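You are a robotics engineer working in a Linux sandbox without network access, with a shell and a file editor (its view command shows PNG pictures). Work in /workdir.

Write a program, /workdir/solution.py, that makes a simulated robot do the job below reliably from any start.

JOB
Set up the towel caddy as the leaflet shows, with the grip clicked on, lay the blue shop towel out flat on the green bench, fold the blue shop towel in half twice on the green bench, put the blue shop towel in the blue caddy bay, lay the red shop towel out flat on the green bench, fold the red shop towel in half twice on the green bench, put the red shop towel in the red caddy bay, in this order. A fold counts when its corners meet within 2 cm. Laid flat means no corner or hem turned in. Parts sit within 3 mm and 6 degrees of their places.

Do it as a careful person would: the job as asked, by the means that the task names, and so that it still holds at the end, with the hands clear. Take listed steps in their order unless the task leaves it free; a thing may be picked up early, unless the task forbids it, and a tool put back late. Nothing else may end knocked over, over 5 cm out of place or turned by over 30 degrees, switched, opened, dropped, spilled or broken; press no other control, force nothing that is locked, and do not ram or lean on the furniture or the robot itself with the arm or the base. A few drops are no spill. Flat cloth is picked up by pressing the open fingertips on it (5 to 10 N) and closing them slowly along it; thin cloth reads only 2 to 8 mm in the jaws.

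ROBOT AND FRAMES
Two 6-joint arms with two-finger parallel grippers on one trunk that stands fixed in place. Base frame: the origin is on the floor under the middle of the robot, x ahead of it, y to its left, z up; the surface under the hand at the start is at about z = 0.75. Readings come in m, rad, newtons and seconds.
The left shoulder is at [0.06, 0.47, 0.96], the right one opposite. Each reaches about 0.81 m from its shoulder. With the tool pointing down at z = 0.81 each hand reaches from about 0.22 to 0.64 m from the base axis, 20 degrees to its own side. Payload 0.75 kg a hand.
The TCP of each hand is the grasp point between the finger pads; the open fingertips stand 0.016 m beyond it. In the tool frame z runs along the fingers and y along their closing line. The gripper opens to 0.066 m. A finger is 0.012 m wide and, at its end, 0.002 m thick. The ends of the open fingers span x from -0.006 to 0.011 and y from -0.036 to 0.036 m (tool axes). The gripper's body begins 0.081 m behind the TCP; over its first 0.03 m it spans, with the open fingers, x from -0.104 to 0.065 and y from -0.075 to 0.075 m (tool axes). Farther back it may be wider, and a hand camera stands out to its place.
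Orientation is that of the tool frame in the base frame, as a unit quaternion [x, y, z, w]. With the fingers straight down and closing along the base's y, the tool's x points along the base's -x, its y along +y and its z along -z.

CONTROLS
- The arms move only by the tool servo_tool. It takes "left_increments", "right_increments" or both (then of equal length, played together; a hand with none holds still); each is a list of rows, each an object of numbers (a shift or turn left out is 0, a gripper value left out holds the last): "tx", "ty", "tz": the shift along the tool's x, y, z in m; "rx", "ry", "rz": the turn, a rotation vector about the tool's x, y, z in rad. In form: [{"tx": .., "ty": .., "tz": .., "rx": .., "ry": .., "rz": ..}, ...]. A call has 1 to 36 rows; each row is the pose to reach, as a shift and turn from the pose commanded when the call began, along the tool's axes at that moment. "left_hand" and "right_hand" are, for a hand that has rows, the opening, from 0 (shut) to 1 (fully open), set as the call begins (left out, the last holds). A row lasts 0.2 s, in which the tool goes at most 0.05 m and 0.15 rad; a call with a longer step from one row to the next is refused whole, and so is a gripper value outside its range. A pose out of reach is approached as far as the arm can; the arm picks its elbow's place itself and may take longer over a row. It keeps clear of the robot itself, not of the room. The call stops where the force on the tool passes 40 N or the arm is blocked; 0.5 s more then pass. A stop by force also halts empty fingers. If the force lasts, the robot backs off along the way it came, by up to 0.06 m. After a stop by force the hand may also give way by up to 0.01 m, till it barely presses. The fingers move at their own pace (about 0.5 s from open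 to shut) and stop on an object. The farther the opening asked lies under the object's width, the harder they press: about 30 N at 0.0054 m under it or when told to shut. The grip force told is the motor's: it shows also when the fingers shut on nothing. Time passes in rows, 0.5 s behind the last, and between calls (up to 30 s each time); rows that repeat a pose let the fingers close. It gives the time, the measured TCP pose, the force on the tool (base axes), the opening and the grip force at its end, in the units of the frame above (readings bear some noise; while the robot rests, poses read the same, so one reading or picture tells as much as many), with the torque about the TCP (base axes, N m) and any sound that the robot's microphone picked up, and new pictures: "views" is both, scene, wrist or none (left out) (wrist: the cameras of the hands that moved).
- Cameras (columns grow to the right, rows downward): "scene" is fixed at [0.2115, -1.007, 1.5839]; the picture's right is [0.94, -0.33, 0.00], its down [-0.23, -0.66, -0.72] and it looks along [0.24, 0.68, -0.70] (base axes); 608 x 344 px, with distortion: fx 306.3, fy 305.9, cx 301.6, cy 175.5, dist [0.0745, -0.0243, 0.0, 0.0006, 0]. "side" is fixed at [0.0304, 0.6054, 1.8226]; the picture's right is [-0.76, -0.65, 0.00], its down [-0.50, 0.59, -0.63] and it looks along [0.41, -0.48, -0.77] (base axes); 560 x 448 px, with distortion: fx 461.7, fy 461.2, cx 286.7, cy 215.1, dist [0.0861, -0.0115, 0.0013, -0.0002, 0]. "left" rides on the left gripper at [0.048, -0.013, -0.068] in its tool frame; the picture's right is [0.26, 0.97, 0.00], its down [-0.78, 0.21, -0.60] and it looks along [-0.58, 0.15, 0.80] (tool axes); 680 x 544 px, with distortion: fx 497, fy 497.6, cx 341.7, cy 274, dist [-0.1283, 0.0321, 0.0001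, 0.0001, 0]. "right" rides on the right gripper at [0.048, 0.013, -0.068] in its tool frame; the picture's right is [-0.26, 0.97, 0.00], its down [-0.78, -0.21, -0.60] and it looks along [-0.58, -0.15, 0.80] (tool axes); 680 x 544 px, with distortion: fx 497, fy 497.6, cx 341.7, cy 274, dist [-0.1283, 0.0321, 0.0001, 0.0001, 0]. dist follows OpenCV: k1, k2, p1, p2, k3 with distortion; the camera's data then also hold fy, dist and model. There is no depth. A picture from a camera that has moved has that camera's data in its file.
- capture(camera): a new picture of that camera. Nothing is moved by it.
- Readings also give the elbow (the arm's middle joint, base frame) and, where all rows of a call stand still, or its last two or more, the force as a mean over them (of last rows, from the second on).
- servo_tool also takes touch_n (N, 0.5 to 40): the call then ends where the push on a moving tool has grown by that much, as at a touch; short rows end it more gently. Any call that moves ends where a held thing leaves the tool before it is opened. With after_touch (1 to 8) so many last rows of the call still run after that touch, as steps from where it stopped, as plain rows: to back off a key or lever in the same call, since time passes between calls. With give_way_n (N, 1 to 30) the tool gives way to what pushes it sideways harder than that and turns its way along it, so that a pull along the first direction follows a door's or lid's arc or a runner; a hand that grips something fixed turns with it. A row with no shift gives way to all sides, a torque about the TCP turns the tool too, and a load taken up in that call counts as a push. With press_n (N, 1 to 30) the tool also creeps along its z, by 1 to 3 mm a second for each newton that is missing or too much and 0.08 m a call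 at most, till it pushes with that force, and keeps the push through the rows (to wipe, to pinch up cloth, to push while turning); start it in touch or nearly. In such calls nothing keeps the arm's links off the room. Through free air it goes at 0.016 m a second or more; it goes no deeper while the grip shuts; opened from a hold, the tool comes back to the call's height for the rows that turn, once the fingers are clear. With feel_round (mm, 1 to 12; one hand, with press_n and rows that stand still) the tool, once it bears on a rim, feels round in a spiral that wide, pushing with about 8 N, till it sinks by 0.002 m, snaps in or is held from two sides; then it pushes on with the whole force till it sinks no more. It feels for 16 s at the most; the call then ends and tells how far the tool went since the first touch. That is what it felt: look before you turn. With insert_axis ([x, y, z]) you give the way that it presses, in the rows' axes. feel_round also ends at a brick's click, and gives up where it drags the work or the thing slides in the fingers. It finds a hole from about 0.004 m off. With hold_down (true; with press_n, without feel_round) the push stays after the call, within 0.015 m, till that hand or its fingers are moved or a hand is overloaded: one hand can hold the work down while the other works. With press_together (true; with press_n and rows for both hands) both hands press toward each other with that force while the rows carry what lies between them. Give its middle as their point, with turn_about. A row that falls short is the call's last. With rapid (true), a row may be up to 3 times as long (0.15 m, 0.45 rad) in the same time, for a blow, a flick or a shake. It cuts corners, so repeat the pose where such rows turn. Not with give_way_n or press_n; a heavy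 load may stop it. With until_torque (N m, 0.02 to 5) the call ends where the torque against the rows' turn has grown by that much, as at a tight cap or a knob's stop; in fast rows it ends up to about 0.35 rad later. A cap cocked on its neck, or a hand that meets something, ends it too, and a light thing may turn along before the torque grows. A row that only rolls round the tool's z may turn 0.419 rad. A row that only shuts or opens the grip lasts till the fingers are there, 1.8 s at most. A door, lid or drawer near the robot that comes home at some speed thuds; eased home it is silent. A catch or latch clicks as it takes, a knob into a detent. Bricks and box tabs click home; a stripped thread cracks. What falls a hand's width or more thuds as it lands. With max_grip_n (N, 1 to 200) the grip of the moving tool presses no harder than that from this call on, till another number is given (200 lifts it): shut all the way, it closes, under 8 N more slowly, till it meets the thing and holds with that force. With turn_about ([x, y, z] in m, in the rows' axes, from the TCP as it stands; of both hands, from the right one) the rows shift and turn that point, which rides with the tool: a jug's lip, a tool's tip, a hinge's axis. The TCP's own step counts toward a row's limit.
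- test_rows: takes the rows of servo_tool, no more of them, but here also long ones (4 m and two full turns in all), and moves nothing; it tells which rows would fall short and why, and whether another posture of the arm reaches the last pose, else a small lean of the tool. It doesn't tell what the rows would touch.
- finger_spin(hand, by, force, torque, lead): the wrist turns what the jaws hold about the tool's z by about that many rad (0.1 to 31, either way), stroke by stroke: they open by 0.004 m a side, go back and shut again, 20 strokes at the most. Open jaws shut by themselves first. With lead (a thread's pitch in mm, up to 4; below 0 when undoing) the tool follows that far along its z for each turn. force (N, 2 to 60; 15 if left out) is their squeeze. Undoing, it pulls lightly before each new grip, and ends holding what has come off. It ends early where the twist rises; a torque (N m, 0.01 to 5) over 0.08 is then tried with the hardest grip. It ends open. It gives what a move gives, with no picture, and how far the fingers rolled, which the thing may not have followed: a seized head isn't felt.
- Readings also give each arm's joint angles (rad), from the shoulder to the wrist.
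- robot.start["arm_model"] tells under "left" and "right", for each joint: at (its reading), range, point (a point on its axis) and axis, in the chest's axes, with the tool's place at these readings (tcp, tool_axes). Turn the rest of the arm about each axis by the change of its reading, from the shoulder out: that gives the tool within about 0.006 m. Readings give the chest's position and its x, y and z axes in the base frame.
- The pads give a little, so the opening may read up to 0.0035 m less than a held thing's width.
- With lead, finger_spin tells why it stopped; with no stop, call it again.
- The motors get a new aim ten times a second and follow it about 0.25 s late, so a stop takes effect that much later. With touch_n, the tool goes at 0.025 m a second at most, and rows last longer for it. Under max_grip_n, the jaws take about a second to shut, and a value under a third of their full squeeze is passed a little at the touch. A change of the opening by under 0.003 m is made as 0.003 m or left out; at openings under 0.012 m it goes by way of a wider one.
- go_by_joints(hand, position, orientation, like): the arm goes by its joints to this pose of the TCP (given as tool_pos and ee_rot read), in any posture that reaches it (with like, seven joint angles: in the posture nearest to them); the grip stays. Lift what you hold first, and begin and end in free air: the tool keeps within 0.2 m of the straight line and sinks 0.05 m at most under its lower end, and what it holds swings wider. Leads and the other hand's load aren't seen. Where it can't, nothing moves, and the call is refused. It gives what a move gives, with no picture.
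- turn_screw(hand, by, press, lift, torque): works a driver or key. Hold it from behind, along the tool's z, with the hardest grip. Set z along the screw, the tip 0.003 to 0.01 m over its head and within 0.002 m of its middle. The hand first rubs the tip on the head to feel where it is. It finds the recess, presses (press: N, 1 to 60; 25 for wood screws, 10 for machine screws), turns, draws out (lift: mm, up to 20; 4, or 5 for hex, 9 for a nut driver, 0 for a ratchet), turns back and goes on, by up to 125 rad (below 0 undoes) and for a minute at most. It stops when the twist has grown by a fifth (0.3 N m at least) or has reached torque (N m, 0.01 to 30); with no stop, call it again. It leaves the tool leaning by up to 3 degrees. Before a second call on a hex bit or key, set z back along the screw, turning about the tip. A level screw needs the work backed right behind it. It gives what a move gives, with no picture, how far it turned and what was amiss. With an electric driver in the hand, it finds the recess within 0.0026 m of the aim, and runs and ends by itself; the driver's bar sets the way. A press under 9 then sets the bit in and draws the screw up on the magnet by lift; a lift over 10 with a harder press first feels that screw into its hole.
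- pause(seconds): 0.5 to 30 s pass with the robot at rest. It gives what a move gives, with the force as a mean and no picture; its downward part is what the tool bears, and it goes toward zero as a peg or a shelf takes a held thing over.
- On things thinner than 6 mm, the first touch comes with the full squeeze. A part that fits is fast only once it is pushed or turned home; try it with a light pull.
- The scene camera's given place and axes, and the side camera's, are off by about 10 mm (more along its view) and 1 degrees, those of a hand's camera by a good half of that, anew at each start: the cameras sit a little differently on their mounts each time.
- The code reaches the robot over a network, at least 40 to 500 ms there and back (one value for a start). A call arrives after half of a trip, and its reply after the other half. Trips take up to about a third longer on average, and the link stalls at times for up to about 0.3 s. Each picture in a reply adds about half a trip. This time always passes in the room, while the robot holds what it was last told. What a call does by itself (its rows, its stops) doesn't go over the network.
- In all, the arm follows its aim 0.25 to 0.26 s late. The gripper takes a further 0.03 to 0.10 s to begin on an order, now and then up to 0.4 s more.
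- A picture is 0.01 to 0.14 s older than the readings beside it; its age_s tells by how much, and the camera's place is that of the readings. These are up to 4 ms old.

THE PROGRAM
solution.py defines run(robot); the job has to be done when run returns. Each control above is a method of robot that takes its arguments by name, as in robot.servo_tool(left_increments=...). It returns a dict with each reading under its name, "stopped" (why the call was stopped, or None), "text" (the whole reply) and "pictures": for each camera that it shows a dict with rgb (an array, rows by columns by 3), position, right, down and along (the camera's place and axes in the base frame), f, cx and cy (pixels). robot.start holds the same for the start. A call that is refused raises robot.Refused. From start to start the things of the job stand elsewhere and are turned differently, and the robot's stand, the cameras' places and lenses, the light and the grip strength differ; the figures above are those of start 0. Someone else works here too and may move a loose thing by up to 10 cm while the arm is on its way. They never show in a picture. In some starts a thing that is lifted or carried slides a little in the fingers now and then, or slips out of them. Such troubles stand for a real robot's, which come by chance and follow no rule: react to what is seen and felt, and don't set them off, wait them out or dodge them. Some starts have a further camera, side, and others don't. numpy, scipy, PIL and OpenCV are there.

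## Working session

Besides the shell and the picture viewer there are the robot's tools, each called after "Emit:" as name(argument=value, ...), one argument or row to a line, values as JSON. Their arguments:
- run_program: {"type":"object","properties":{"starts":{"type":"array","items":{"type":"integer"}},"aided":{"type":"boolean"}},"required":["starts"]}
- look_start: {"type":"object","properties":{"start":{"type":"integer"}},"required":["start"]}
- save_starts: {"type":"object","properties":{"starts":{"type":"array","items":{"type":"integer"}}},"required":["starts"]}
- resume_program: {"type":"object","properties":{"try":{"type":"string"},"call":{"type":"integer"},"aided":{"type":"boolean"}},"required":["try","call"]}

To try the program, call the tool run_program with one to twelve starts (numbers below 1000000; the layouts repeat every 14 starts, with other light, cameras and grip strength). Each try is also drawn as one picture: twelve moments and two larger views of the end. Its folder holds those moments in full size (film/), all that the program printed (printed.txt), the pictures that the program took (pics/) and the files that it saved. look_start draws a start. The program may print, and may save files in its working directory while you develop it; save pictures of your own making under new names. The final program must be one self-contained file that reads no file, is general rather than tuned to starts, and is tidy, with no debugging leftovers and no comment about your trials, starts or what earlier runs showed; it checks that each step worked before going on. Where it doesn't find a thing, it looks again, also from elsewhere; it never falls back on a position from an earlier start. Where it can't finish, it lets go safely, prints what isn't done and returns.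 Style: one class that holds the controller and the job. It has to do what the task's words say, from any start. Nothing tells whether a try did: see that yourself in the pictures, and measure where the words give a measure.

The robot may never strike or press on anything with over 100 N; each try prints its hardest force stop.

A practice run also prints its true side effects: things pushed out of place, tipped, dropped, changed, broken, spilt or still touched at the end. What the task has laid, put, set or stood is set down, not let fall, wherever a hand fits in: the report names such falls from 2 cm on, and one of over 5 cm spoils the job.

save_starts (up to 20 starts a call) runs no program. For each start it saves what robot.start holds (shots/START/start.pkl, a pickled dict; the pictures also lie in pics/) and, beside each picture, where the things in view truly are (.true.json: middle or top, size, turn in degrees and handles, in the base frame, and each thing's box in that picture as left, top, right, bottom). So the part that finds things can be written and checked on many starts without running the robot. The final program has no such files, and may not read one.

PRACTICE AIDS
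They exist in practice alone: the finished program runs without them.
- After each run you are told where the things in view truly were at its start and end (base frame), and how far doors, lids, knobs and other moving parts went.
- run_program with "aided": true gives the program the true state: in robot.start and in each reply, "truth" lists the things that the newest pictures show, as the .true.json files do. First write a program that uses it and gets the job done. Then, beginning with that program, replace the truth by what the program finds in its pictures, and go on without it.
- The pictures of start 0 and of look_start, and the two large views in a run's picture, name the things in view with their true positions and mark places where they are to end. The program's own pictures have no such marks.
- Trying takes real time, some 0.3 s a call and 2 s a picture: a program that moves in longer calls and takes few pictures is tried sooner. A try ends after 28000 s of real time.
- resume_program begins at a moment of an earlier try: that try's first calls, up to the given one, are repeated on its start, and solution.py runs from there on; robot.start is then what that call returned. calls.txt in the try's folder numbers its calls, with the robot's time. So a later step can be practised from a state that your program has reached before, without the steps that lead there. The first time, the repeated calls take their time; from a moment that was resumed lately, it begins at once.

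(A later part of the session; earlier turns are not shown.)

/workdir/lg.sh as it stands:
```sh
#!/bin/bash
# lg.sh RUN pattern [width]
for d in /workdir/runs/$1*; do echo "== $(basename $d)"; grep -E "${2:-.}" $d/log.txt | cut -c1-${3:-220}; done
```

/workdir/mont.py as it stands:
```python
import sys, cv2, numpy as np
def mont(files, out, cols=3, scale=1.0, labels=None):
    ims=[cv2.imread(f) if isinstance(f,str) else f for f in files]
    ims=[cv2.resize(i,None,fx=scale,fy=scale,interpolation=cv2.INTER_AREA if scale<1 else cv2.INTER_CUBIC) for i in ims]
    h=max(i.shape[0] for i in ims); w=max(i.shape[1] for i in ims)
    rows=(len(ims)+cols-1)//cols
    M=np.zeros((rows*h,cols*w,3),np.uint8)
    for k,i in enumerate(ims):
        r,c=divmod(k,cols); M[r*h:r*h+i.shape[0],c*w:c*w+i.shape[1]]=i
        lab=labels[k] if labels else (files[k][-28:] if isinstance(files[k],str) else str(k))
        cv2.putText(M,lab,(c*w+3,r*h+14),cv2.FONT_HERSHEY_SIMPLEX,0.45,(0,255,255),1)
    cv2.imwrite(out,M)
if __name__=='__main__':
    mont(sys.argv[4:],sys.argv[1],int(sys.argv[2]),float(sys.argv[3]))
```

```bash
cd /workdir && cat src/p6_towel_vision.py
```

```text
    # ---------------------------------------------------------------- seeing a towel

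    def views_of(self, place, distance=0.42):
        """Views of a place on the bench from three sides."""
        views = []
        for hand, slant in TOWEL_VIEWS:
            self.park(HANDS[hand == "left"])
            pose = self.vantage(hand, at(place, 0), distance, slant)
            if pose is not None and self.try_jump(hand, pose):
                views.append(self.look(hand))
        return views

    @staticmethod
    def votes_for(colour, view, points):
        """1 where the view shows cloth at the points, -1 where it shows the ground, else 0."""
        pixels = pixels_of(view, points)
        seen, cloth, green, wood = (sample(view.masks[kind], pixels) for kind in ("seen", colour, "green", "wood"))
        return cv2.GaussianBlur(seen * (cloth - np.maximum(green, wood) * (1 - cloth)), (0, 0), 0.8)

    def outline_towel(self, colour, views, place, height=0.001):
        """The towel's footprint and its outline, anticlockwise in steps of a millimetre. None if there is none.

        A raised edge lies elsewhere in each view, a flat one doesn't; blur is that spread, in mm.
        """
        points = grid(np.subtract(place[:2], 0.3), np.add(place[:2], 0.3), 0.001, height)
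        votes = np.array([self.votes_for(colour, view, points) for view in views])
        outer = (votes.max(0) > 0.3) & (points[..., 0] < 0.82) & (points[..., 1] < 0.53)
        inner = outer & (votes.min(0) > -0.3)
        most = cv2.morphologyEx((outer & (votes.mean(0) > 0.05)).astype(np.uint8), cv2.MORPH_OPEN, np.ones((3, 3)))
        contour = max(cv2.findContours(most, cv2.RETR_EXTERNAL, cv2.CHAIN_APPROX_NONE)[0], key=cv2.contourArea,
                      default=None)
        if contour is None or cv2.contourArea(contour) < 8000:
            return None
        most = cv2.drawContours(np.zeros_like(most), [contour], 0, 1, -1) > 0
        ring = ndimage.gaussian_filter1d(contour[:, 0, ::-1].astype(float), 1.2, axis=0, mode="wrap")
        lengths = np.r_[0, np.cumsum(np.linalg.norm(np.diff(ring, axis=0, append=ring[:1]), axis=1))]
        ring = np.transpose([np.interp(np.arange(lengths[-1] - 0.5), lengths[:-1], x, period=lengths[-1])
                             for x in ring.T])
        outward = unit(np.roll(ring, -4, 0) - np.roll(ring, 4, 0))[:, ::-1] * [1, -1]
        blur = sum(ndimage.map_coordinates((outer & ~inner).astype(np.float32), (ring + k * outward).T, order=1)
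                   for k in range(-7, 8))
        outline = at(points[0, 0], 0) + 0.001 * np.c_[ring + 0.5 * outward, np.zeros(len(ring))]
        return SimpleNamespace(colour=colour, points=points, inner=inner & most, outer=outer, outline=outline,
                               blur=blur, area=most.sum() * 1e-6, centre=at(points[most].mean(0), 0))

    def find_towel(self, colour, guess=None):
        """Looks for the towel, first where it is expected."""
        for place in ([] if guess is None else [guess]) + TOWEL_PLACES:
            for _ in range(3):
                views = self.views_of(place)
                towel = self.outline_towel(colour, views, place) if views else None
                if not towel:
                    break
                if np.linalg.norm(towel.centre[:2] - place[:2]) < 0.06 + max(0.0, 0.05 - towel.area):
                    return self.seen(towel, views)
                place = towel.centre
        raise JobError(f"the {colour} towel is not to be seen")

    def unmoved(self, towel, view, point):
        """Whether the view shows the towel round this point as it was mapped."""
        near = np.linalg.norm(towel.points[..., :2] - point[:2], axis=2) < 0.045
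        votes = self.votes_for(towel.colour, view, towel.points)
        cloth = votes[near & ndimage.binary_erosion(towel.inner, iterations=4)]
        ground = votes[near & ~ndimage.binary_dilation(towel.outer, iterations=4)]
        self.log("unmoved", len(cloth), (cloth < -0.5).mean(), len(ground), (ground > 0.5).mean() if len(ground) else 0)
        return (cloth < -0.5).sum() <= 0.12 * len(cloth) and (ground > 0.5).sum() <= 0.35 * len(ground)

    @staticmethod
    def corners_of(towel):
        """The outline's corners, each with its two legs and with how unlike a flat corner of the cloth it is."""
        def shifted(steps):
            return np.roll(towel.outline, -steps, 0)

        ahead, behind = unit(shifted(22) - shifted(5)), unit(shifted(-22) - shifted(-5))
        sine = np.cross(ahead, behind)[:, 2]
        angle = np.arctan2(sine, (ahead * behind).sum(1)) % (2 * np.pi)
        tips = shifted(5) + ahead * (np.cross(shifted(-5) - shifted(5), behind)[:, 2] / np.maximum(sine, 0.3))[:, None]
        blunt = np.linalg.norm(tips - towel.outline, axis=1)
        tip_blur, leg_blur = (ndimage.uniform_filter1d(towel.blur, size, mode="wrap") for size in (13, 45))
        doubt = np.abs(angle - np.pi / 2) / 0.45 + np.maximum(blunt - 0.002, 0) / 0.003 + tip_blur / 4 + leg_blur / 4
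        best = np.flatnonzero(doubt == ndimage.minimum_filter1d(doubt, 61, mode="wrap"))
        return sorted((SimpleNamespace(index=k, point=towel.outline[k], ahead=ahead[k], behind=behind[k], doubt=doubt[k])
                       for k in best), key=lambda corner: corner.doubt)

    @staticmethod
    def quad_of(towel):
        """The towel as a four-sided figure: its corners anticlockwise, and each side's length and blur."""
        angle = np.radians(cv2.minAreaRect(towel.outline[:, :2].astype(np.float32))[2])
        tips = [int(np.argmax(towel.outline @ heading(angle + (k + 0.5) * np.pi / 2))) for k in range(4)]
        corners = towel.outline[tips]
        blurs = [np.roll(towel.blur, -start)[:(end - start) % len(towel.blur) + 1].mean()
                 for start, end in zip(tips, np.roll(tips, -1))]
        return SimpleNamespace(corners=corners, blurs=np.array(blurs),
                               sides=np.linalg.norm(np.roll(corners, -1, 0) - corners, axis=1))

    @staticmethod
    def span_of(towel, point, way):
        """How far the towel reaches this way from a point on it."""
        ahead, beside = ((towel.outline - point) @ axis for axis in (way, np.cross(UP, way)))
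        return np.median(ahead[(ahead > 0) & (np.abs(beside) < 0.012)])

    def folds_of(self, towel):
        """How often the towel is neatly folded in half, as far as its outline tells. None if it lies otherwise."""
        quad = self.quad_of(towel)
        if np.abs(quad.sides - SIDE).max() < 0.028 and towel.area > 0.89 * SIDE ** 2 and quad.blurs.max() < 6:
            return 0
        for folds, width in ((1, SIDE), (2, SIDE / 2)):
            if np.abs(np.sort(quad.sides) - [SIDE / 2 - 0.01, SIDE / 2 - 0.005, width, width]).max() < 0.022:
                return folds
        return None
```

```bash
cd /workdir && cat src/p7_towel.py
```

```text
    # -------------------------------------------------------------- handling a towel

    def can_work(self, hand, pose):
        """Whether the hand can be at this pose near the bench, clear of the room and of the robot's body."""
        return self.clear_of_room(pose) and body_of(pose)[:, 0].min() > 0.165 and self.posture(hand, pose) is not None

    def holds_cloth(self, hand):
        return 0.0009 < self.width(hand) < 0.02

    def approach(self, towel, poses, opening):
        """Brings the hands over their poses, by way of a look. Tells whether the towel is still as it was."""
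        middle = np.mean([pose[0] for pose in poses.values()], 0)
        for hand in HANDS:
            if hand not in poses:
                self.park(hand)
        for hand, pose in poses.items():
            self.jump(hand, (pose[0] + 0.08 * UP + 0.02 * unit(pose[0] - middle), pose[1]))
        self.move({hand: raised(pose, 0.07) for hand, pose in poses.items()}, grip=dict.fromkeys(poses, opening))
        return all(self.unmoved(towel, self.look(hand), fingertips_of(pose)) for hand, pose in poses.items())

    def touch_down(self, poses, force):
        """Lowers the fingertips onto the cloth at the poses and presses them on it."""
        self.move({hand: raised(pose, 0.025) for hand, pose in poses.items()})
        push = np.outer([0, 0, 0, 0.4, 0.8, 1], -force * UP)
        self.follow({hand: [raised(pose, z) for z in (0.016, 0.007, 0.002, 0, 0, 0)] for hand, pose in poses.items()},
                    forces=dict.fromkeys(poses, push))

    def let_go(self, hands, opening=0.45):
        """Opens the hands by stages and lifts them off the cloth."""
        self.follow({hand: [self.arms[hand].goal] * 3 for hand in hands}, grip=dict.fromkeys(hands, opening))
        self.follow({hand: [raised(self.arms[hand].goal, z) for z in (0.005, 0.01)] for hand in hands})
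        self.move({hand: [self.arms[hand].goal[0] + z * UP for z in (0.005, 0.08)] for hand in hands}, speed=0.1,
                  grip=dict.fromkeys(hands, 1.0))

    def slide_towel(self, towel, point, goal, angle):
        """Slides the towel under two fingertips so that it turns by the angle and its point comes to the goal.

        Returns it as it then lies.
        """
        depth = ndimage.distance_transform_edt(towel.inner)
        deep = towel.points[depth > 0.6 * depth.max()]
        middle = at(deep[np.argmin(np.linalg.norm(deep - towel.centre, axis=1))], 0)
        axis = bearing(np.linalg.eigh(np.cov(towel.points[towel.inner][:, :2].T))[1][:, 1])
        end, options = goal + turn(angle * UP) @ (middle - point), []
        for hand, yaw in itertools.product(HANDS, axis + np.arange(8) * np.pi / 4):
            path = [fingertips_over(middle + share * (end - middle), hand_down(yaw + share * angle), 0.002)
                    for share in np.linspace(0, 1, 13)]
            steps = len(list(itertools.takewhile(lambda pose: self.can_work(hand, pose), path)))
            rolls = np.array([self.posture(hand, pose)[5] for pose in path[:steps]])
            steps = min([steps, *(np.flatnonzero(np.abs(np.diff(rolls)) > 1) + 1)])
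            if steps > 1:
                options.append((steps - 0.9 * np.cos(yaw - axis) ** 2 - 0.1 * np.abs(rolls).max(), hand, path[:steps]))
        if not options:
            return towel
        _, hand, path = max(options, key=lambda option: option[0])
        if self.approach(towel, {hand: path[0]}, 1.0):
            self.move({hand: raised(path[0], 0.03)})
            for level in (0.018, 0.012, 0.006, 0.0):
                self.follow({hand: [raised(path[0], level)] * 2}, forces={hand: -2 * UP})
                height = self.pose(hand)[0][2] - path[0][0][2]
                if height > level + 0.001:
                    break
            self.log("slide", hand, len(path), np.degrees(angle), level, height)
            self.move({hand: [raised(pose, max(level, height - 0.001)) for pose in path]}, speed=0.1, rest=1,
                      forces={hand: -3 * UP})
            self.move({hand: self.pose(hand)[0] + 0.09 * UP})
        return self.find_towel(towel.colour, fingertips_of(self.pose(hand)))

    @staticmethod
    def grip_pose(grip, inside=0.0, height=0.0, tilt=0.0):
        """The tool's pose with its fingertips this far inward of the grip's point; tilt points them inward."""
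        rotation = turn(tilt * np.cross(grip.inward, UP)) @ hand_down(bearing(grip.along), grip.pitch)
        return fingertips_over(grip.point + inside * grip.inward, rotation, grip.point[2] - BENCH_Z + height)

    def plan_grips(self, spots, least=0.0, sweep=0.0):
        """Grips at spots, given for each hand as a point, the way the hand faces and the way into the cloth.

        Each hand leans as little as it may. None if the hands cannot be there together.
        """
        choices = [[grip for pitch in np.arange(least, 0.76, 0.05)
                    for grip in [SimpleNamespace(point=point, along=along, inward=inward, pitch=pitch)]
                    if all(self.can_work(hand, self.grip_pose(grip, *off)) for off in itertools.product({0, -sweep}, (0, 0.09)))]
                   for hand, (point, along, inward) in spots.items()]
        ways = np.array([heading(angle) for angle in np.arange(0, np.pi, 0.2)]).T
        for grips in sorted(itertools.product(*choices), key=lambda grips: sum(grip.pitch ** 2 for grip in grips)):
            spans = [body_of(self.grip_pose(grip)) @ ways for grip in grips]
            if len(grips) == 1 or (spans[0].min(0) - spans[1].max(0)).max() > 0.005:
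                return dict(zip(spots, grips))
        return None

    def plan_tow(self, routes):
        """The poses of shut fingertips that press on the cloth along routes of (point, way the hand faces),
        as far as they can go."""
        plans = [self.plan_grips({hand: (point + 0.005 * along, along, np.cross(UP, along))
                                  for hand, (point, along) in zip(routes, stops)}, 0.25)
                 for stops in zip(*routes.values())]
        plans = list(itertools.takewhile(bool, plans))
        return {hand: [self.grip_pose(plan[hand]) for plan in plans] for hand in routes} if len(plans) > 1 else None

    def tow(self, towel, paths):
        """Draws the cloth along the bench under the fingertips; that leaves no crease. Returns the towel as it then lies."""
        poses, place = {hand: path[0] for hand, path in paths.items()}, towel.centre
        if self.approach(towel, poses, 0.0):
            self.touch_down(poses, 5)
            self.move({hand: path[1:] for hand, path in paths.items()}, speed=0.1, rest=1, forces=dict.fromkeys(paths, -5 * UP))
            self.log("towed", [(gap(path[-1], self.pose(hand))[:3] * 1000, fingertips_of(path[-1]) * 1000) for hand, path in paths.items()])
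            self.move({hand: self.pose(hand)[0] + 0.09 * UP for hand in paths})
            ends = np.mean([path[-1][0] for path in paths.values()], 0)
            place = ends + 0.08 * unit(towel.centre - ends)
        self.hold(list(paths), grip=dict.fromkeys(paths, 1.0))
        return self.find_towel(towel.colour, place)

    def pinch(self, towel, grips, bite):
        """Pinches up the cloth at each grip; a wide bite takes more than one ply. Tells whether every hand holds it."""
        poses = {hand: self.grip_pose(grip) for hand, grip in grips.items()}
        if not self.approach(towel, poses, bite / JAW):
            return False
        self.touch_down(poses, 7)
        self.hold(list(grips), 2, grip=dict.fromkeys(grips, 0.0), max_grip_n=30)
        self.log("pinched", [(gap(poses[hand], self.pose(hand))[:3] * 1000, self.width(hand), grips[hand].pitch) for hand in grips])
        return all(map(self.holds_cloth, grips))

    def sweep(self, grips, widths, tilt, force):
        """Takes the pressed fingers through these widths: the inner one stands still at the grip's point,
        and the outer one sweeps over the cloth."""
        def poses(width):
            return {hand: self.grip_pose(grip, -width / 2, -width / 2 * np.sin(tilt), tilt)
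                    for hand, grip in grips.items()}

        self.touch_down(poses(widths[0]), force)
        for width in widths[1:]:
            self.follow({hand: [pose] for hand, pose in poses(width).items()}, forces=dict.fromkeys(grips, -force * UP),
                        grip=dict.fromkeys(grips, width / JAW * (width > 0.011)), max_grip_n=30)
        self.hold(list(grips), 2)
        self.log("swept", [(gap(poses(widths[-1])[hand], self.pose(hand))[:3] * 1000, self.width(hand)) for hand in grips])

    def carry(self, routes, speed):
        """Moves held cloth; after a stop it goes on to the routes' ends. Tells whether every hand still holds it."""
        if self.move(routes, speed):
            self.move({hand: route[-1] for hand, route in routes.items()}, speed)
        return all(map(self.holds_cloth, routes))

    @staticmethod
    def hem_at(corner, side, toward=None):
        """Where to take the hem that runs ahead (side 1) or behind (-1) from a corner."""
        along = corner.ahead if side > 0 else corner.behind
        point = corner.point + INSET * along
        if toward is not None:
            along = heading(bearing(along) + np.clip(wrap(bearing(toward - point) - bearing(along)), -0.35, 0.35))
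        return point + 0.012 * side * np.cross(UP, along), along, side * np.cross(UP, along)

    def choose_hem(self, towel, boldness):
        """What is most likely one whole hem: its doubt, its two ends, and the grips on them if they are in reach."""
        corners, options = self.corners_of(towel)[:6], []
        for first, second in itertools.permutations(corners, 2):
            between = np.roll(towel.blur, -first.index)[:(second.index - first.index) % len(towel.blur)]
            span = np.linalg.norm(first.point - second.point)
            if 0.11 < span < SIDE + 0.012 and len(between) < 1100 * SIDE and max(first.doubt, second.doubt) < 2.7:
                ends = sorted([self.hem_at(first, 1, second.point), self.hem_at(second, -1, first.point)],
                              key=lambda end: -end[0][1])
                doubt = first.doubt + second.doubt + between.mean() / 3 + 6 * (SIDE - span)
                options.append(SimpleNamespace(doubt=doubt + boldness * self.chance.normal(), ends=ends))
        options = sorted(options, key=lambda option: option.doubt)[:3]
        for option in options:
            option.grips = self.plan_grips(dict(zip(HANDS, option.ends)), 0.2)
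        self.log("pairs", [(o.doubt, o.ends[0][0][:2], o.ends[1][0][:2], bool(o.grips)) for o in options])
        return min(options, key=lambda option: option.doubt + 0.7 * (not option.grips), default=None)

    def present_hem(self, towel, hem):
        """Slides the towel so that the hem lies between the arms. A spread towel would crumple if turned far."""
        middle = (hem.ends[0][0] + hem.ends[1][0]) / 2
        angle = np.pi / 2 - bearing(hem.ends[0][0] - hem.ends[1][0])
        angle = angle if towel.area < 0.4 * SIDE ** 2 else np.clip(angle, -0.2, 0.2)
        nearest, rightmost, _ = ((towel.outline - middle) @ turn(angle * UP).T).min(0)
        x = max(np.clip(middle[0], 0.37, 0.41), 0.24 - nearest)
        return self.slide_towel(towel, middle, at((x, max(WORK[1], -0.22 - rightmost)), 0), angle)

    def lay_out(self, hands, way):
        """Lifts the held corners till the towel hangs, and lays it down away from the robot (way 1) or toward it (-1)."""
        def route(stops):
            return {hand: [fingertips_over((x, WORK[1] + side * (SIDE / 2 - INSET - 0.001)),
                                           turn([0, -far * (way < 0), 0]) @ hand_down(-side * np.pi / 2, 0.2 + 0.5 * far), height)
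                           for run, height in stops for x in [WORK[0] + way * run]
                           for far in [np.clip(x - 0.35, 0, 1) * (0.3 + 7 * height)]]
                    for hand in hands for side in [1 if hand == "left" else -1]}

        lift = route(LIFT)
        self.carry({hand: [raised(self.arms[hand].goal, 0.06)] + lift[hand] for hand in hands}, 0.2)
        self.log("hanging", [self.width(hand) for hand in hands])
        self.hold(hands, 3)
        self.truth("hanging")
        self.carry(route(LAY), 0.15)
        self.laid = way

    def grip_in_caddy(self, towel):
        """A grip in the middle of a towel that lies in or on the caddy, away from the walls. None if it lies clear."""
        u, v, _ = np.moveaxis(np.abs((towel.points - self.caddy[0]) @ self.caddy[1]), 2, 0)
        beyond = np.maximum(u - CADDY_U, v - CADDY_V)
        if (towel.inner & (beyond < -0.01)).sum() < 2500:
            return None
        free = (beyond < -0.035) & (u > 0.08) | (beyond > 0.03)
        k = np.unravel_index(np.argmax(ndimage.distance_transform_edt(towel.inner) * free), free.shape)
        along, inward, _ = self.caddy[1].T
        return self.plan_grips({"right": (at(towel.points[k], (FLOOR + 0.002) * (beyond[k] < 0)), along, inward)})

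    def spread(self, towel, boldness):
        """Takes the towel by two corners, or else by one, and lays it out. Returns it as it then lies.

        boldness is how far chance may overrule the choice of corners.
        """
        grips = self.grip_in_caddy(towel)
        for slides_left in range(4, -1, -1) if not grips else ():
            hem = self.choose_hem(towel, boldness)
            if (not hem or hem.doubt > 3.1) and np.linalg.norm(towel.centre - WORK) > 0.15 and slides_left:
                towel = self.slide_towel(towel, towel.centre, WORK, 0.0)
            elif hem and not hem.grips and slides_left:
                towel = self.present_hem(towel, hem)
            else:
                grips = hem and hem.grips
                break
        singles = ({hand: self.hem_at(corner, side)} for corner in self.corners_of(towel) for hand in HANDS
                   for side in (-1, 1))
        grips, place = grips or next(filter(None, map(self.plan_grips, singles)), None), towel.centre
        if not grips:
            raise JobError(f"the {towel.colour} towel is out of reach")
        if self.pinch(towel, grips, 0.032):
            self.lay_out(list(grips), 1)
            place = WORK
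        self.let_go(list(grips))
        return self.find_towel(towel.colour, place)

    def square_of(self, towel, width):
        """The towel's corners, from the far right one anticlockwise with a side of this width as the far one,
        and the turn that would square it to the robot."""
        quad = self.quad_of(towel)
        sides = np.roll(quad.corners, -1, 0) - quad.corners
        angles = [wrap(np.pi / 2 - bearing(sides[k] - sides[k - 2])) for k in range(4)]
        far = min(range(4), key=lambda k: abs(angles[k]) + 9 * (abs(quad.sides[k] - width) > 0.06))
        return np.roll(quad.corners, -far, 0), angles[far]

    def smooth(self, towel):
        """Strokes the corners of the spread towel outward, two at a time. Returns it as it then lies."""
        far_right, far_left, near_left, near_right = self.square_of(towel, SIDE)[0]
        for pair, least in (((near_left, near_right), 0.1), ((far_left, far_right), 0.35))[::self.laid][:TUNE.smooth]:
            spots = {}
            for hand, corner, other in zip(HANDS, pair, pair[::-1]):
                along = unit(other - corner)
                across = unit(towel.centre - corner - (towel.centre - corner) @ along * along)
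                inward, along = np.cos(0.6) * across + np.sin(0.6) * along, np.cos(0.6) * along - np.sin(0.6) * across
                spots[hand] = (corner + 0.003 * along + 0.048 * inward, along, inward)
            grips = self.plan_grips(spots, least, JAW / 2)
            self.log("smooth", grips and [grip.pitch for grip in grips.values()])
            if grips and self.approach(towel, {hand: self.grip_pose(grip) for hand, grip in grips.items()}, 0.0):
                self.sweep(grips, np.linspace(0.004, 0.064, 6), -0.015, 3)
                self.move({hand: self.pose(hand)[0] + 0.08 * UP for hand in HANDS}, speed=0.15)
        return self.find_towel(towel.colour, towel.centre)

    def fold(self, towel, folds):
        """Folds the towel in half, or first slides it to where that can be done. Returns it as it then lies.

        Both hands pinch up its middle, so that the halves hang side by side, and draw them down onto the bench.
        """
        (far_right, far_left, near_left, near_right), angle = self.square_of(towel, SIDE / (folds + 1))
        way, bite, spots = -1 if folds else -self.laid, TUNE.bites[folds], []
        for side, far, near in ((-1, far_left, near_left), (1, far_right, near_right)):
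            ahead = unit(far - near)
            spot = (far + near) / 2 + 0.03 * side * np.cross(UP, ahead)
            before, behind, beside = (self.span_of(towel, spot, axis) for axis in (ahead, -ahead, -side * np.cross(UP, ahead)))
            creased = 0.0 if folds else -way * np.clip(SIDE - before - behind, 0, 0.008)
            spots.append(spot + (before - behind + creased) / 2 * ahead + (TUNE.insets[folds] - beside) * side * np.cross(UP, ahead))
            self.log("spans", before * 1000, behind * 1000, beside * 1000, spots[-1] * 1000)
        left, right = spots
        along = unit(right - left)
        ahead = np.cross(UP, along)
        grips = self.plan_grips({"left": (left, along, ahead), "right": (right, -along, ahead)}, 0.35)
        if not grips or abs(angle) > 0.4:
            return self.slide_towel(towel, towel.centre, WORK, angle)
        middle, length, place = (left + right) / 2, SIDE / 2 - 0.014 * (folds + 1), towel.centre
        drape, start = DRAPES[folds], WORK[0] - way * 0.105

        def poses(x, height):
            square = turn((-np.pi / 2 - bearing(along)) * UP)
            return {hand: fingertips_over((x, WORK[1], 0) + square @ (grip.point - middle), square @ self.grip_pose(grip)[1], height)
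                    for hand, grip in grips.items()}

        if self.pinch(towel, grips, bite):
            self.truth("pinched")
            stops = [poses(start + way * length * run, length * height) for run, height in drape]
            lift = {hand: [self.grip_pose(grip, 0, 0.06), self.grip_pose(grip, 0, drape[0][1] * length), stops[0][hand]]
                    for hand, grip in grips.items()}
            self.carry(lift, 0.12)
            self.hold(HANDS, 2)
            self.truth("hanging")
            self.carry({hand: [stop[hand] for stop in stops[1:]] for hand in HANDS}, 0.12)
            self.truth("laid")
            self.log("widths", [self.width(hand) for hand in HANDS])
            place = (start + way * (length * drape[-1][0] - SIDE / 4), WORK[1])
        self.let_go(HANDS, 0.25)
        return self.find_towel(towel.colour, place)

    def stow(self, towel):
        """Scoops up the folded towel by its spine and draws it over the caddy's side into its bay."""
        (far_right, far_left, near_left, near_right), angle = self.square_of(towel, SIDE / 2)
        way = -1
        left, right = (near_left, near_right) if way < 0 else (far_left, far_right)
        inward, spine = -way * heading(-angle), (left + right) / 2
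        point = towel.centre + ((spine - towel.centre) @ inward + TUNE.scoop) * inward
        wide = min(TUNE.scoop + 0.01, 0.064)
        grips = self.plan_grips({"right": (at(point, 0.003), np.cross(inward, UP), inward)}, 0.0, JAW / 2)
        if not grips:
            self.slide_towel(towel, towel.centre, WORK - [SIDE / 4, 0, 0], angle)
            return
        self.survey(BAY_VIEWS[towel.colour][:1])
        grip = grips["right"]

        def way(stops):
            return [compose(self.caddy, fingertips_at((LABELS[towel.colour], v, z), hand_down(0.0))) for v, z in stops]

        if self.approach(towel, {"right": self.grip_pose(grip, -wide / 2)}, wide / JAW):
            self.sweep(grips, np.linspace(wide, 0.01, 6), TUNE.tilt, TUNE.force)
            self.truth("scooped")
            self.look("right")
            lift = [self.grip_pose(grip, inside, height) for inside, height in ((0.005, 0.03), (0.035, 0.08), (0.06, 0.15))]
            if self.holds_cloth("right") and self.carry({"right": lift}, 0.1) and self.carry({"right": way(STOW[:1])}, 0.12):
                view = self.look("right")
                self.truth("carried")
                self.log("width", self.width("right"))
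                sight = None if self.track_caddy(view) else self.sight_caddy(view, self.search_caddy(view))
                if sight and sight.support > 120:
                    self.place_caddy(sight.pose)
                self.carry({"right": way(STOW)}, 0.08)
                self.truth("in bay")
        self.let_go(["right"], TUNE.release)

    def is_stowed(self, colour):
        """Whether the towel lies folded within its bay."""
        self.park("left")
        views = self.survey(BAY_VIEWS[colour])
        middle = compose(self.caddy, placed(LABELS[colour]))[0]
        towel = self.outline_towel(colour, views, middle, FLOOR + 0.006)
        if not towel:
            return False
        self.seen(towel, views)
        u, v, _ = np.abs((self.quad_of(towel).corners - middle) @ self.caddy[1]).max(0)
        return self.folds_of(towel) == 2 and u < 0.099 and v < CADDY_V

    def put_away(self, colour):
        """Lays the towel out, folds it twice and stows it. What comes next is read from how it lies."""
        towel, folds, passes, smoothed = self.find_towel(colour), None, 0, False
        for _ in range(TUNE.steps):
            seen = self.folds_of(towel)
            folds = seen if seen == 0 or (folds is not None and seen in (folds, folds + 1)) else None
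            self.log("STATE", colour, folds)
            self.mark(f"{colour}_{self.robot.n}")
            if folds is None:
                if passes >= TUNE.passes:
                    break
                towel, passes, smoothed = self.spread(towel, 0.3 * max(0, passes - 3)), passes + 1, False
            elif folds == 0 and not smoothed:
                towel, smoothed = self.smooth(towel), True
            elif folds < 2:
                towel = self.fold(towel, folds)
            else:
                self.stow(towel)
                if self.is_stowed(colour) or TUNE.passes == 1:
                    return
                towel = self.find_towel(colour, towel.centre)
        raise JobError(f"the {colour} towel is not folded and stowed")

    # ------------------------------------------------------------------------- job

    def retire(self, hand):
        """Sets down whatever the hand still holds and takes it out of the way."""
        self.move({hand: self.pose(hand)[0] + 0.05 * UP})
        self.park(hand)

    def run(self):
        steps = [("find the caddy", self.calibrate), ("set up the caddy", self.set_up_caddy),
                 ("put away the blue towel", lambda: self.put_away("blue")),
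                 ("put away the red towel", lambda: self.put_away("red"))]
        while steps:
            try:
                steps[0][1]()
            except (JobError, self.robot.Refused) as trouble:
                print(f"Stopped: {trouble}. Not done: {', '.join(name for name, _ in steps)}.")
                break
            steps.pop(0)
        for hand in HANDS:
            self.park(hand)


def run(robot):
    TowelJob(robot).run()
```

```bash
cd /workdir && ./lg.sh 043 'RESULT|Error|stretch |tow_one|corner |stowed' 170
```

```text
== 043_start15
[166 290s] corner 2 rank [0] doubt 1.2 off [9.0, -2.0, -1.0]
[166 290s] corner 3 rank [1] doubt 1.7 off [5.0, -6.0, -1.0]
[166 290s] stretch [2, 3] 1 None
[166 290s] corner 2 rank [0] doubt 1.2 off [9.0, -2.0, -1.0]
[166 290s] tow_one 1 3 3
[182 320s] corner 2 rank [0] doubt 0.878 off [7.0, -3.0, -1.0]
[182 320s] corner 3 rank [1] doubt 1.6 off [5.0, -7.0, -1.0]
[182 320s] stretch [2, 3] 1 5
[200 355s] corner 2 rank [0] doubt 0.594 off [7.0, 1.0, -1.0]
[200 355s] corner 3 rank [1] doubt 1.0 off [6.0, -9.0, -1.0]
[284 508s] RESULT 1 [[6, 8], [13, 13]]
[327 587s] RESULT 2 [29, 29]
[356 634s] stowed True
[356 634s] RESULT 3 [73, 73]
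== 043_start16
[166 264s] corner 2 rank [1] doubt 2.2 off [-0.0, -0.0, -1.0]
[166 264s] corner 3 rank [0] doubt 1.8 off [-4.0, -2.0, -1.0]
[166 264s] stretch [2, 3] 1 None
[166 264s] corner 2 rank [1] doubt 2.2 off [-0.0, -0.0, -1.0]
[166 264s] tow_one 1 3 3
[183 292s] corner 2 rank [1] doubt 1.3 off [-1.0, 2.0, -1.0]
[183 292s] corner 3 rank [0] doubt 1.3 off [-3.0, -2.0, -1.0]
[183 292s] stretch [2, 3] 1 5
[201 325s] corner 2 rank [0] doubt 0.307 off [6.0, 25.0, -1.0]
[201 325s] corner 3 rank [1] doubt 1.2 off [-4.0, -0.0, -1.0]
[271 442s] RESULT 1 [[2, 3], [13, 13]]
[314 515s] RESULT 2 [20, 20]
[343 558s] stowed True
[343 558s] RESULT 3 [19, 19]
== 043_start17
[82 128s] corner 3 rank [0] doubt 1.3 off [2.0, 2.0, -1.0]
[82 128s] tow_one 0 3 3
[116 179s] corner 3 rank [0] doubt 0.14 off [4.0, 2.0, -2.0]
[116 179s] corner 0 rank [3] doubt 3.1 off [3.0, 10.0, -7.0]
[116 179s] stretch [3, 0] -1 5
[134 205s] corner 3 rank [0] doubt 1.0 off [4.0, 1.0, -1.0]
[134 205s] corner 0 rank [1] doubt 1.3 off [-12.0, 10.0, -17.0]
== 043_start19
[82 137s] corner 3 rank [0] doubt 0.41 off [-4.0, -1.0, -1.0]
[82 137s] tow_one 0 3 3
[116 193s] corner 3 rank [0] doubt 0.214 off [-3.0, -1.0, -1.0]
[116 193s] corner 0 rank [8] doubt 5.5 off [-1.0, 13.0, -17.0]
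[116 193s] stretch [3, 0] -1 5
[134 222s] corner 3 rank [0] doubt 0.591 off [-2.0, -1.0, -1.0]
[134 222s] corner 0 rank [1] doubt 1.1 off [-4.0, 1.0, -22.0]
== 043_start20
[82 130s] corner 3 rank [0] doubt 0.687 off [2.0, 1.0, -1.0]
[82 130s] tow_one 0 3 3
[116 184s] corner 2 rank [4] doubt 1.9 off [4.0, 4.0, -9.0]
[116 184s] corner 3 rank [0] doubt 0.112 off [5.0, -0.0, -1.0]
[116 184s] stretch [2, 3] 1 None
[116 184s] corner 2 rank [4] doubt 1.9 off [4.0, 4.0, -9.0]
[116 184s] corner 3 rank [0] doubt 0.112 off [5.0, -0.0, -1.0]
AttributeError: 'NoneType' object has no attribute 'items'
== 043_start21
[82 135s] corner 3 rank [0] doubt 1.1 off [3.0, -6.0, -1.0]
[82 135s] tow_one 0 3 3
[116 190s] corner 2 rank [5] doubt 2.5 off [4.0, -3.0, -9.0]
[116 190s] corner 3 rank [0] doubt 0.635 off [3.0, -4.0, -2.0]
[116 190s] stretch [2, 3] 1 None
[116 190s] corner 2 rank [5] doubt 2.5 off [4.0, -3.0, -9.0]
[116 190s] corner 3 rank [0] doubt 0.635 off [3.0, -4.0, -2.0]
AttributeError: 'NoneType' object has no attribute 'items'
== 043_start22
[166 292s] corner 2 rank [2] doubt 2.6 off [-4.0, 4.0, -1.0]
[166 292s] corner 3 rank [1] doubt 2.4 off [-7.0, -1.0, -1.0]
[166 292s] stretch [2, 3] 1 None
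[166 292s] corner 2 rank [2] doubt 2.6 off [-4.0, 4.0, -1.0]
[166 292s] tow_one 1 3 3
[183 322s] corner 2 rank [0] doubt 1.1 off [-2.0, 3.0, -1.0]
[183 322s] corner 3 rank [1] doubt 1.7 off [-6.0, -0.0, -1.0]
[183 322s] stretch [2, 3] 1 5
[201 357s] corner 2 rank [0] doubt 0.192 off [-5.0, 3.0, -1.0]
[201 357s] corner 3 rank [1] doubt 0.952 off [-6.0, 0.0, -1.0]
== 043_start23
[82 123s] corner 3 rank [0] doubt 1.0 off [-2.0, 3.0, -1.0]
[82 123s] tow_one 0 3 3
[98 146s] corner 0 rank [2] doubt 3.0 off [-1.0, 7.0, -2.0]
[98 146s] tow_one -0.5 4 4
[114 172s] corner 3 rank [0] doubt 0.396 off [1.0, -1.0, -1.0]
[114 172s] corner 0 rank [2] doubt 1.5 off [-1.0, 8.0, -1.0]
[114 172s] stretch [3, 0] -1 5
[132 197s] corner 3 rank [0] doubt 0.489 off [-1.0, 1.0, -1.0]
[132 197s] corner 0 rank [2] doubt 1.1 off [0.0, 10.0, -17.0]
== 043_start24
[82 136s] corner 3 rank [0] doubt 0.811 off [0.0, -2.0, -1.0]
[82 136s] tow_one 0 7 7
[98 169s] corner 3 rank [1] doubt 1.2 off [17.0, -22.0, -2.0]
[98 169s] corner 0 rank [3] doubt 3.3 off [-0.0, -12.0, -13.0]
[98 169s] stretch [3, 0] 1 5
[116 199s] corner 3 rank [1] doubt 0.881 off [2.0, -3.0, -2.0]
[116 199s] corner 0 rank [7] doubt 4.2 off [-1.0, -11.0, -21.0]
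== 043_start25
[82 136s] corner 0 rank [3] doubt 2.1 off [4.0, 8.0, -2.0]
[82 136s] tow_one 0 4 4
[98 166s] corner 3 rank [3] doubt 2.4 off [-9.0, -5.0, -1.0]
[98 166s] corner 0 rank [2] doubt 1.6 off [-4.0, 8.0, -4.0]
[98 166s] stretch [3, 0] -1 5
[116 194s] corner 3 rank [3] doubt 2.1 off [-3.0, -1.0, -2.0]
[116 194s] corner 0 rank [1] doubt 1.3 off [-12.0, 7.0, -17.0]
== 043_start26
[82 140s] corner 3 rank [2] doubt 1.9 off [2.0, 1.0, -1.0]
[82 140s] tow_one 0 3 3
[98 167s] corner 0 rank [3] doubt 2.4 off [2.0, 3.0, -3.0]
[98 167s] tow_one -0.5 4 4
[114 196s] corner 3 rank [0] doubt 0.567 off [3.0, 2.0, -1.0]
[114 196s] corner 0 rank [2] doubt 1.7 off [-2.0, 8.0, -1.0]
[114 196s] stretch [3, 0] -1 5
[132 224s] corner 3 rank [1] doubt 0.701 off [2.0, 1.0, -1.0]
[132 224s] corner 0 rank [5] doubt 3.3 off [33.0, 44.0, -14.0]
== 043_start27
[173 276s] corner 2 rank [1] doubt 2.5 off [2.0, -2.0, -1.0]
[173 276s] corner 3 rank [0] doubt 2.4 off [-3.0, -3.0, -1.0]
[173 276s] stretch [2, 3] 1 None
[173 276s] corner 2 rank [1] doubt 2.5 off [2.0, -2.0, -1.0]
[173 276s] tow_one 1 3 3
[190 304s] corner 2 rank [0] doubt 1.9 off [-0.0, 1.0, -1.0]
[190 304s] corner 3 rank [1] doubt 2.3 off [-2.0, -4.0, -1.0]
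[190 304s] stretch [2, 3] 1 5
[208 335s] corner 2 rank [0] doubt 0.442 off [-2.0, 1.0, -1.0]
[208 335s] corner 3 rank [1] doubt 1.4 off [-2.0, -3.0, -1.0]
[292 477s] RESULT 1 [[4, 4], [14, 14]]
[335 551s] RESULT 2 [29, 29]
[365 594s] stowed True
[365 594s] RESULT 3 [25, 25]
```

```bash
cd /workdir && cat so.py && python3 so.py 043 8 0.5
```

```text
import sys,glob,os,cv2
from mont import mont
fs=sum([sorted(glob.glob(f'/workdir/runs/{k}*/o_*.png')) for k in sys.argv[1].split(',')],[])
if len(sys.argv)>4: fs=eval('fs['+sys.argv[4]+']')
mont(fs,'/workdir/v/a.png',int(sys.argv[2]),float(sys.argv[3]),[f.split('/')[-2][:3]+f.split('/')[-2][9:]+' '+os.path.basename(f)[2:-4] for f in fs]); print(len(fs))
81
```

View /workdir/v/a.png

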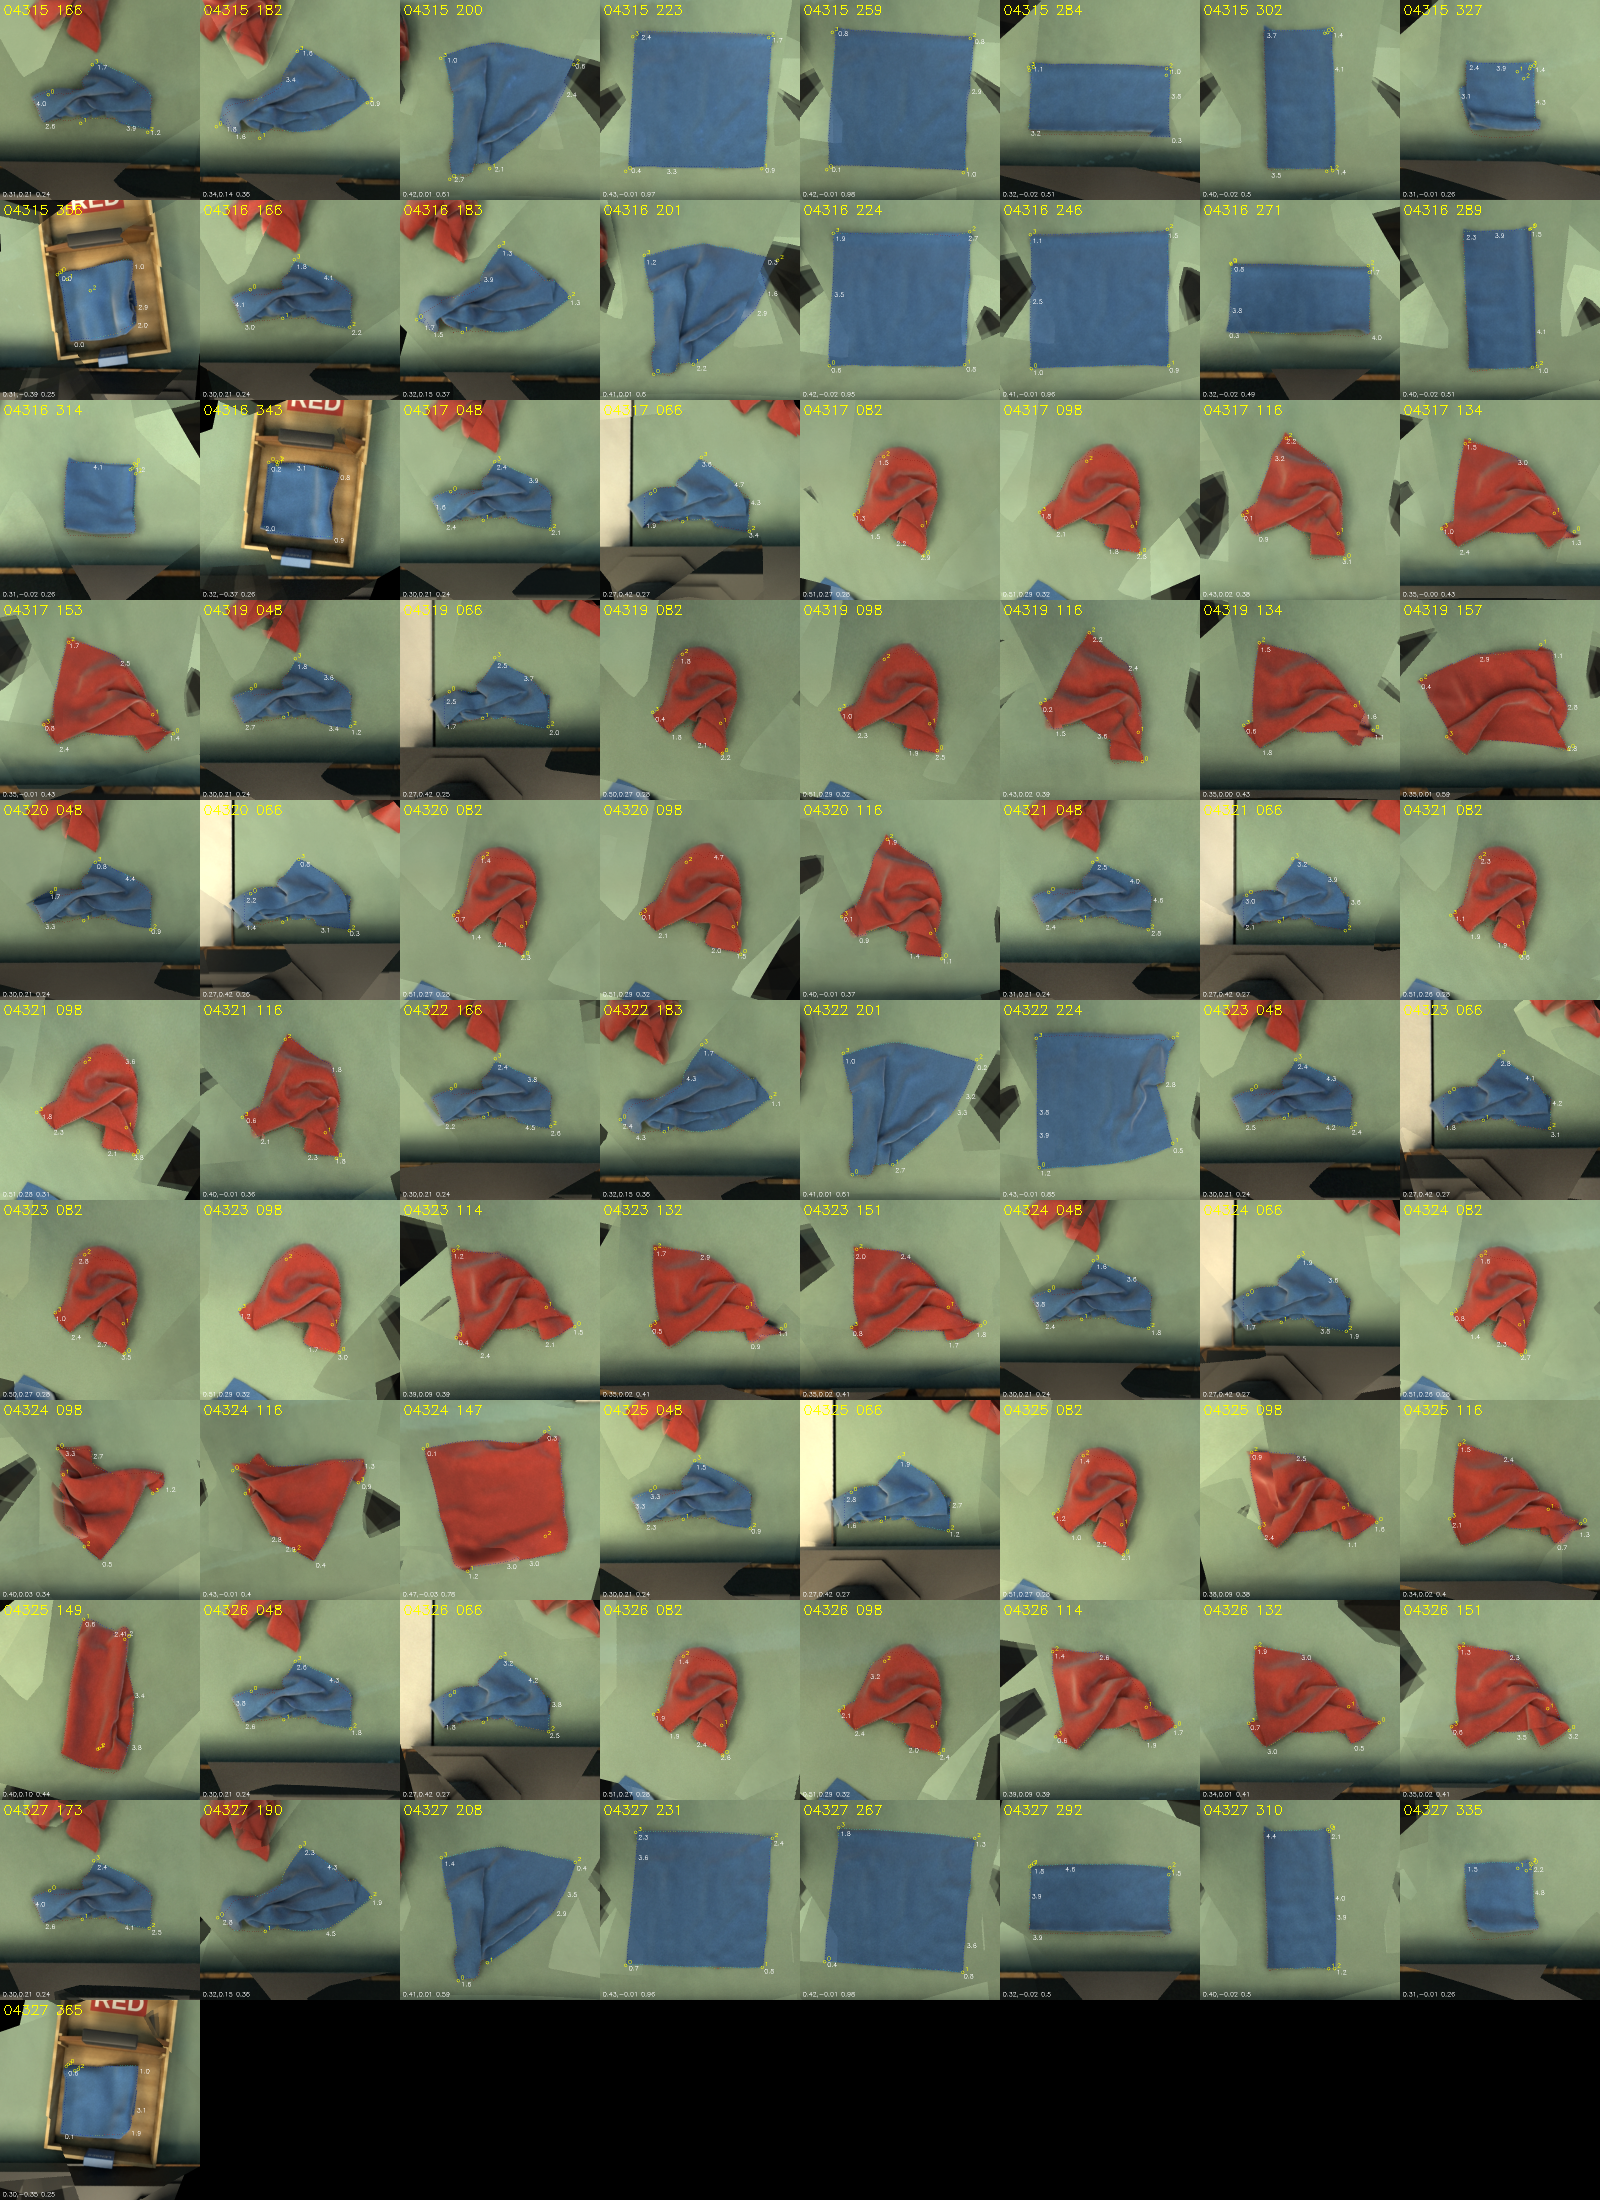

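```bash
cd /workdir && cat t20.py | head -40; python3 t20.py 043_start17:116:red 043_start20:116:red 043_start23:114:red 043_start23:132:red 043_start25:98:red 2>&1 | tail -3
```

```text
from dev import *
import sys
def tiles(run,n,colour,half=.15,size=500):
    fs=[f for f in sorted(glob.glob(f'runs/{run}/views/*.pkl')) if int(f[-7:-4])<=n][-3:]
    V=[pickle.load(open(f,'rb')) for f in fs]
    T=V[-1][3]; T=T['things'] if isinstance(T,dict) else T
    t=[t for t in T if t['name']==colour+' shop towel'][0]; C=np.array(t['own_corners']); c=at(t['centre'],.005); out=[]
    for v,*_ in V:
        g=np.linspace(half,-half,size); P=c+g[None,:,None]*[0,1,0]+g[:,None,None]*[1,0,0]
        px=pixels_of(v,P).astype(np.float32); im=cv2.remap(v.rgb,px[...,0],px[...,1],cv2.INTER_CUBIC)
        im=np.clip(im.astype(float)*1.4,0,255).astype(np.uint8)[:,:,::-1].copy()
        for k,p in enumerate(C):
            u=(int((c[1]+half-p[1])/half/2*size),int((c[0]+half-p[0])/half/2*size)); cv2.circle(im,u,3,(0,255,255),1); cv2.putText(im,str(k),(u[0]+5,u[1]),0,.5,(0,255,255))
        out.append(im)
    return out
if __name__=='__main__':
    ims=[];labs=[]
    for a in sys.argv[1:]:
        run,n,c=a.split(':'); ims+=tiles(run,int(n),c); labs+=[a]*3
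    mont(ims,'v/a.png',3,1,labs)
```

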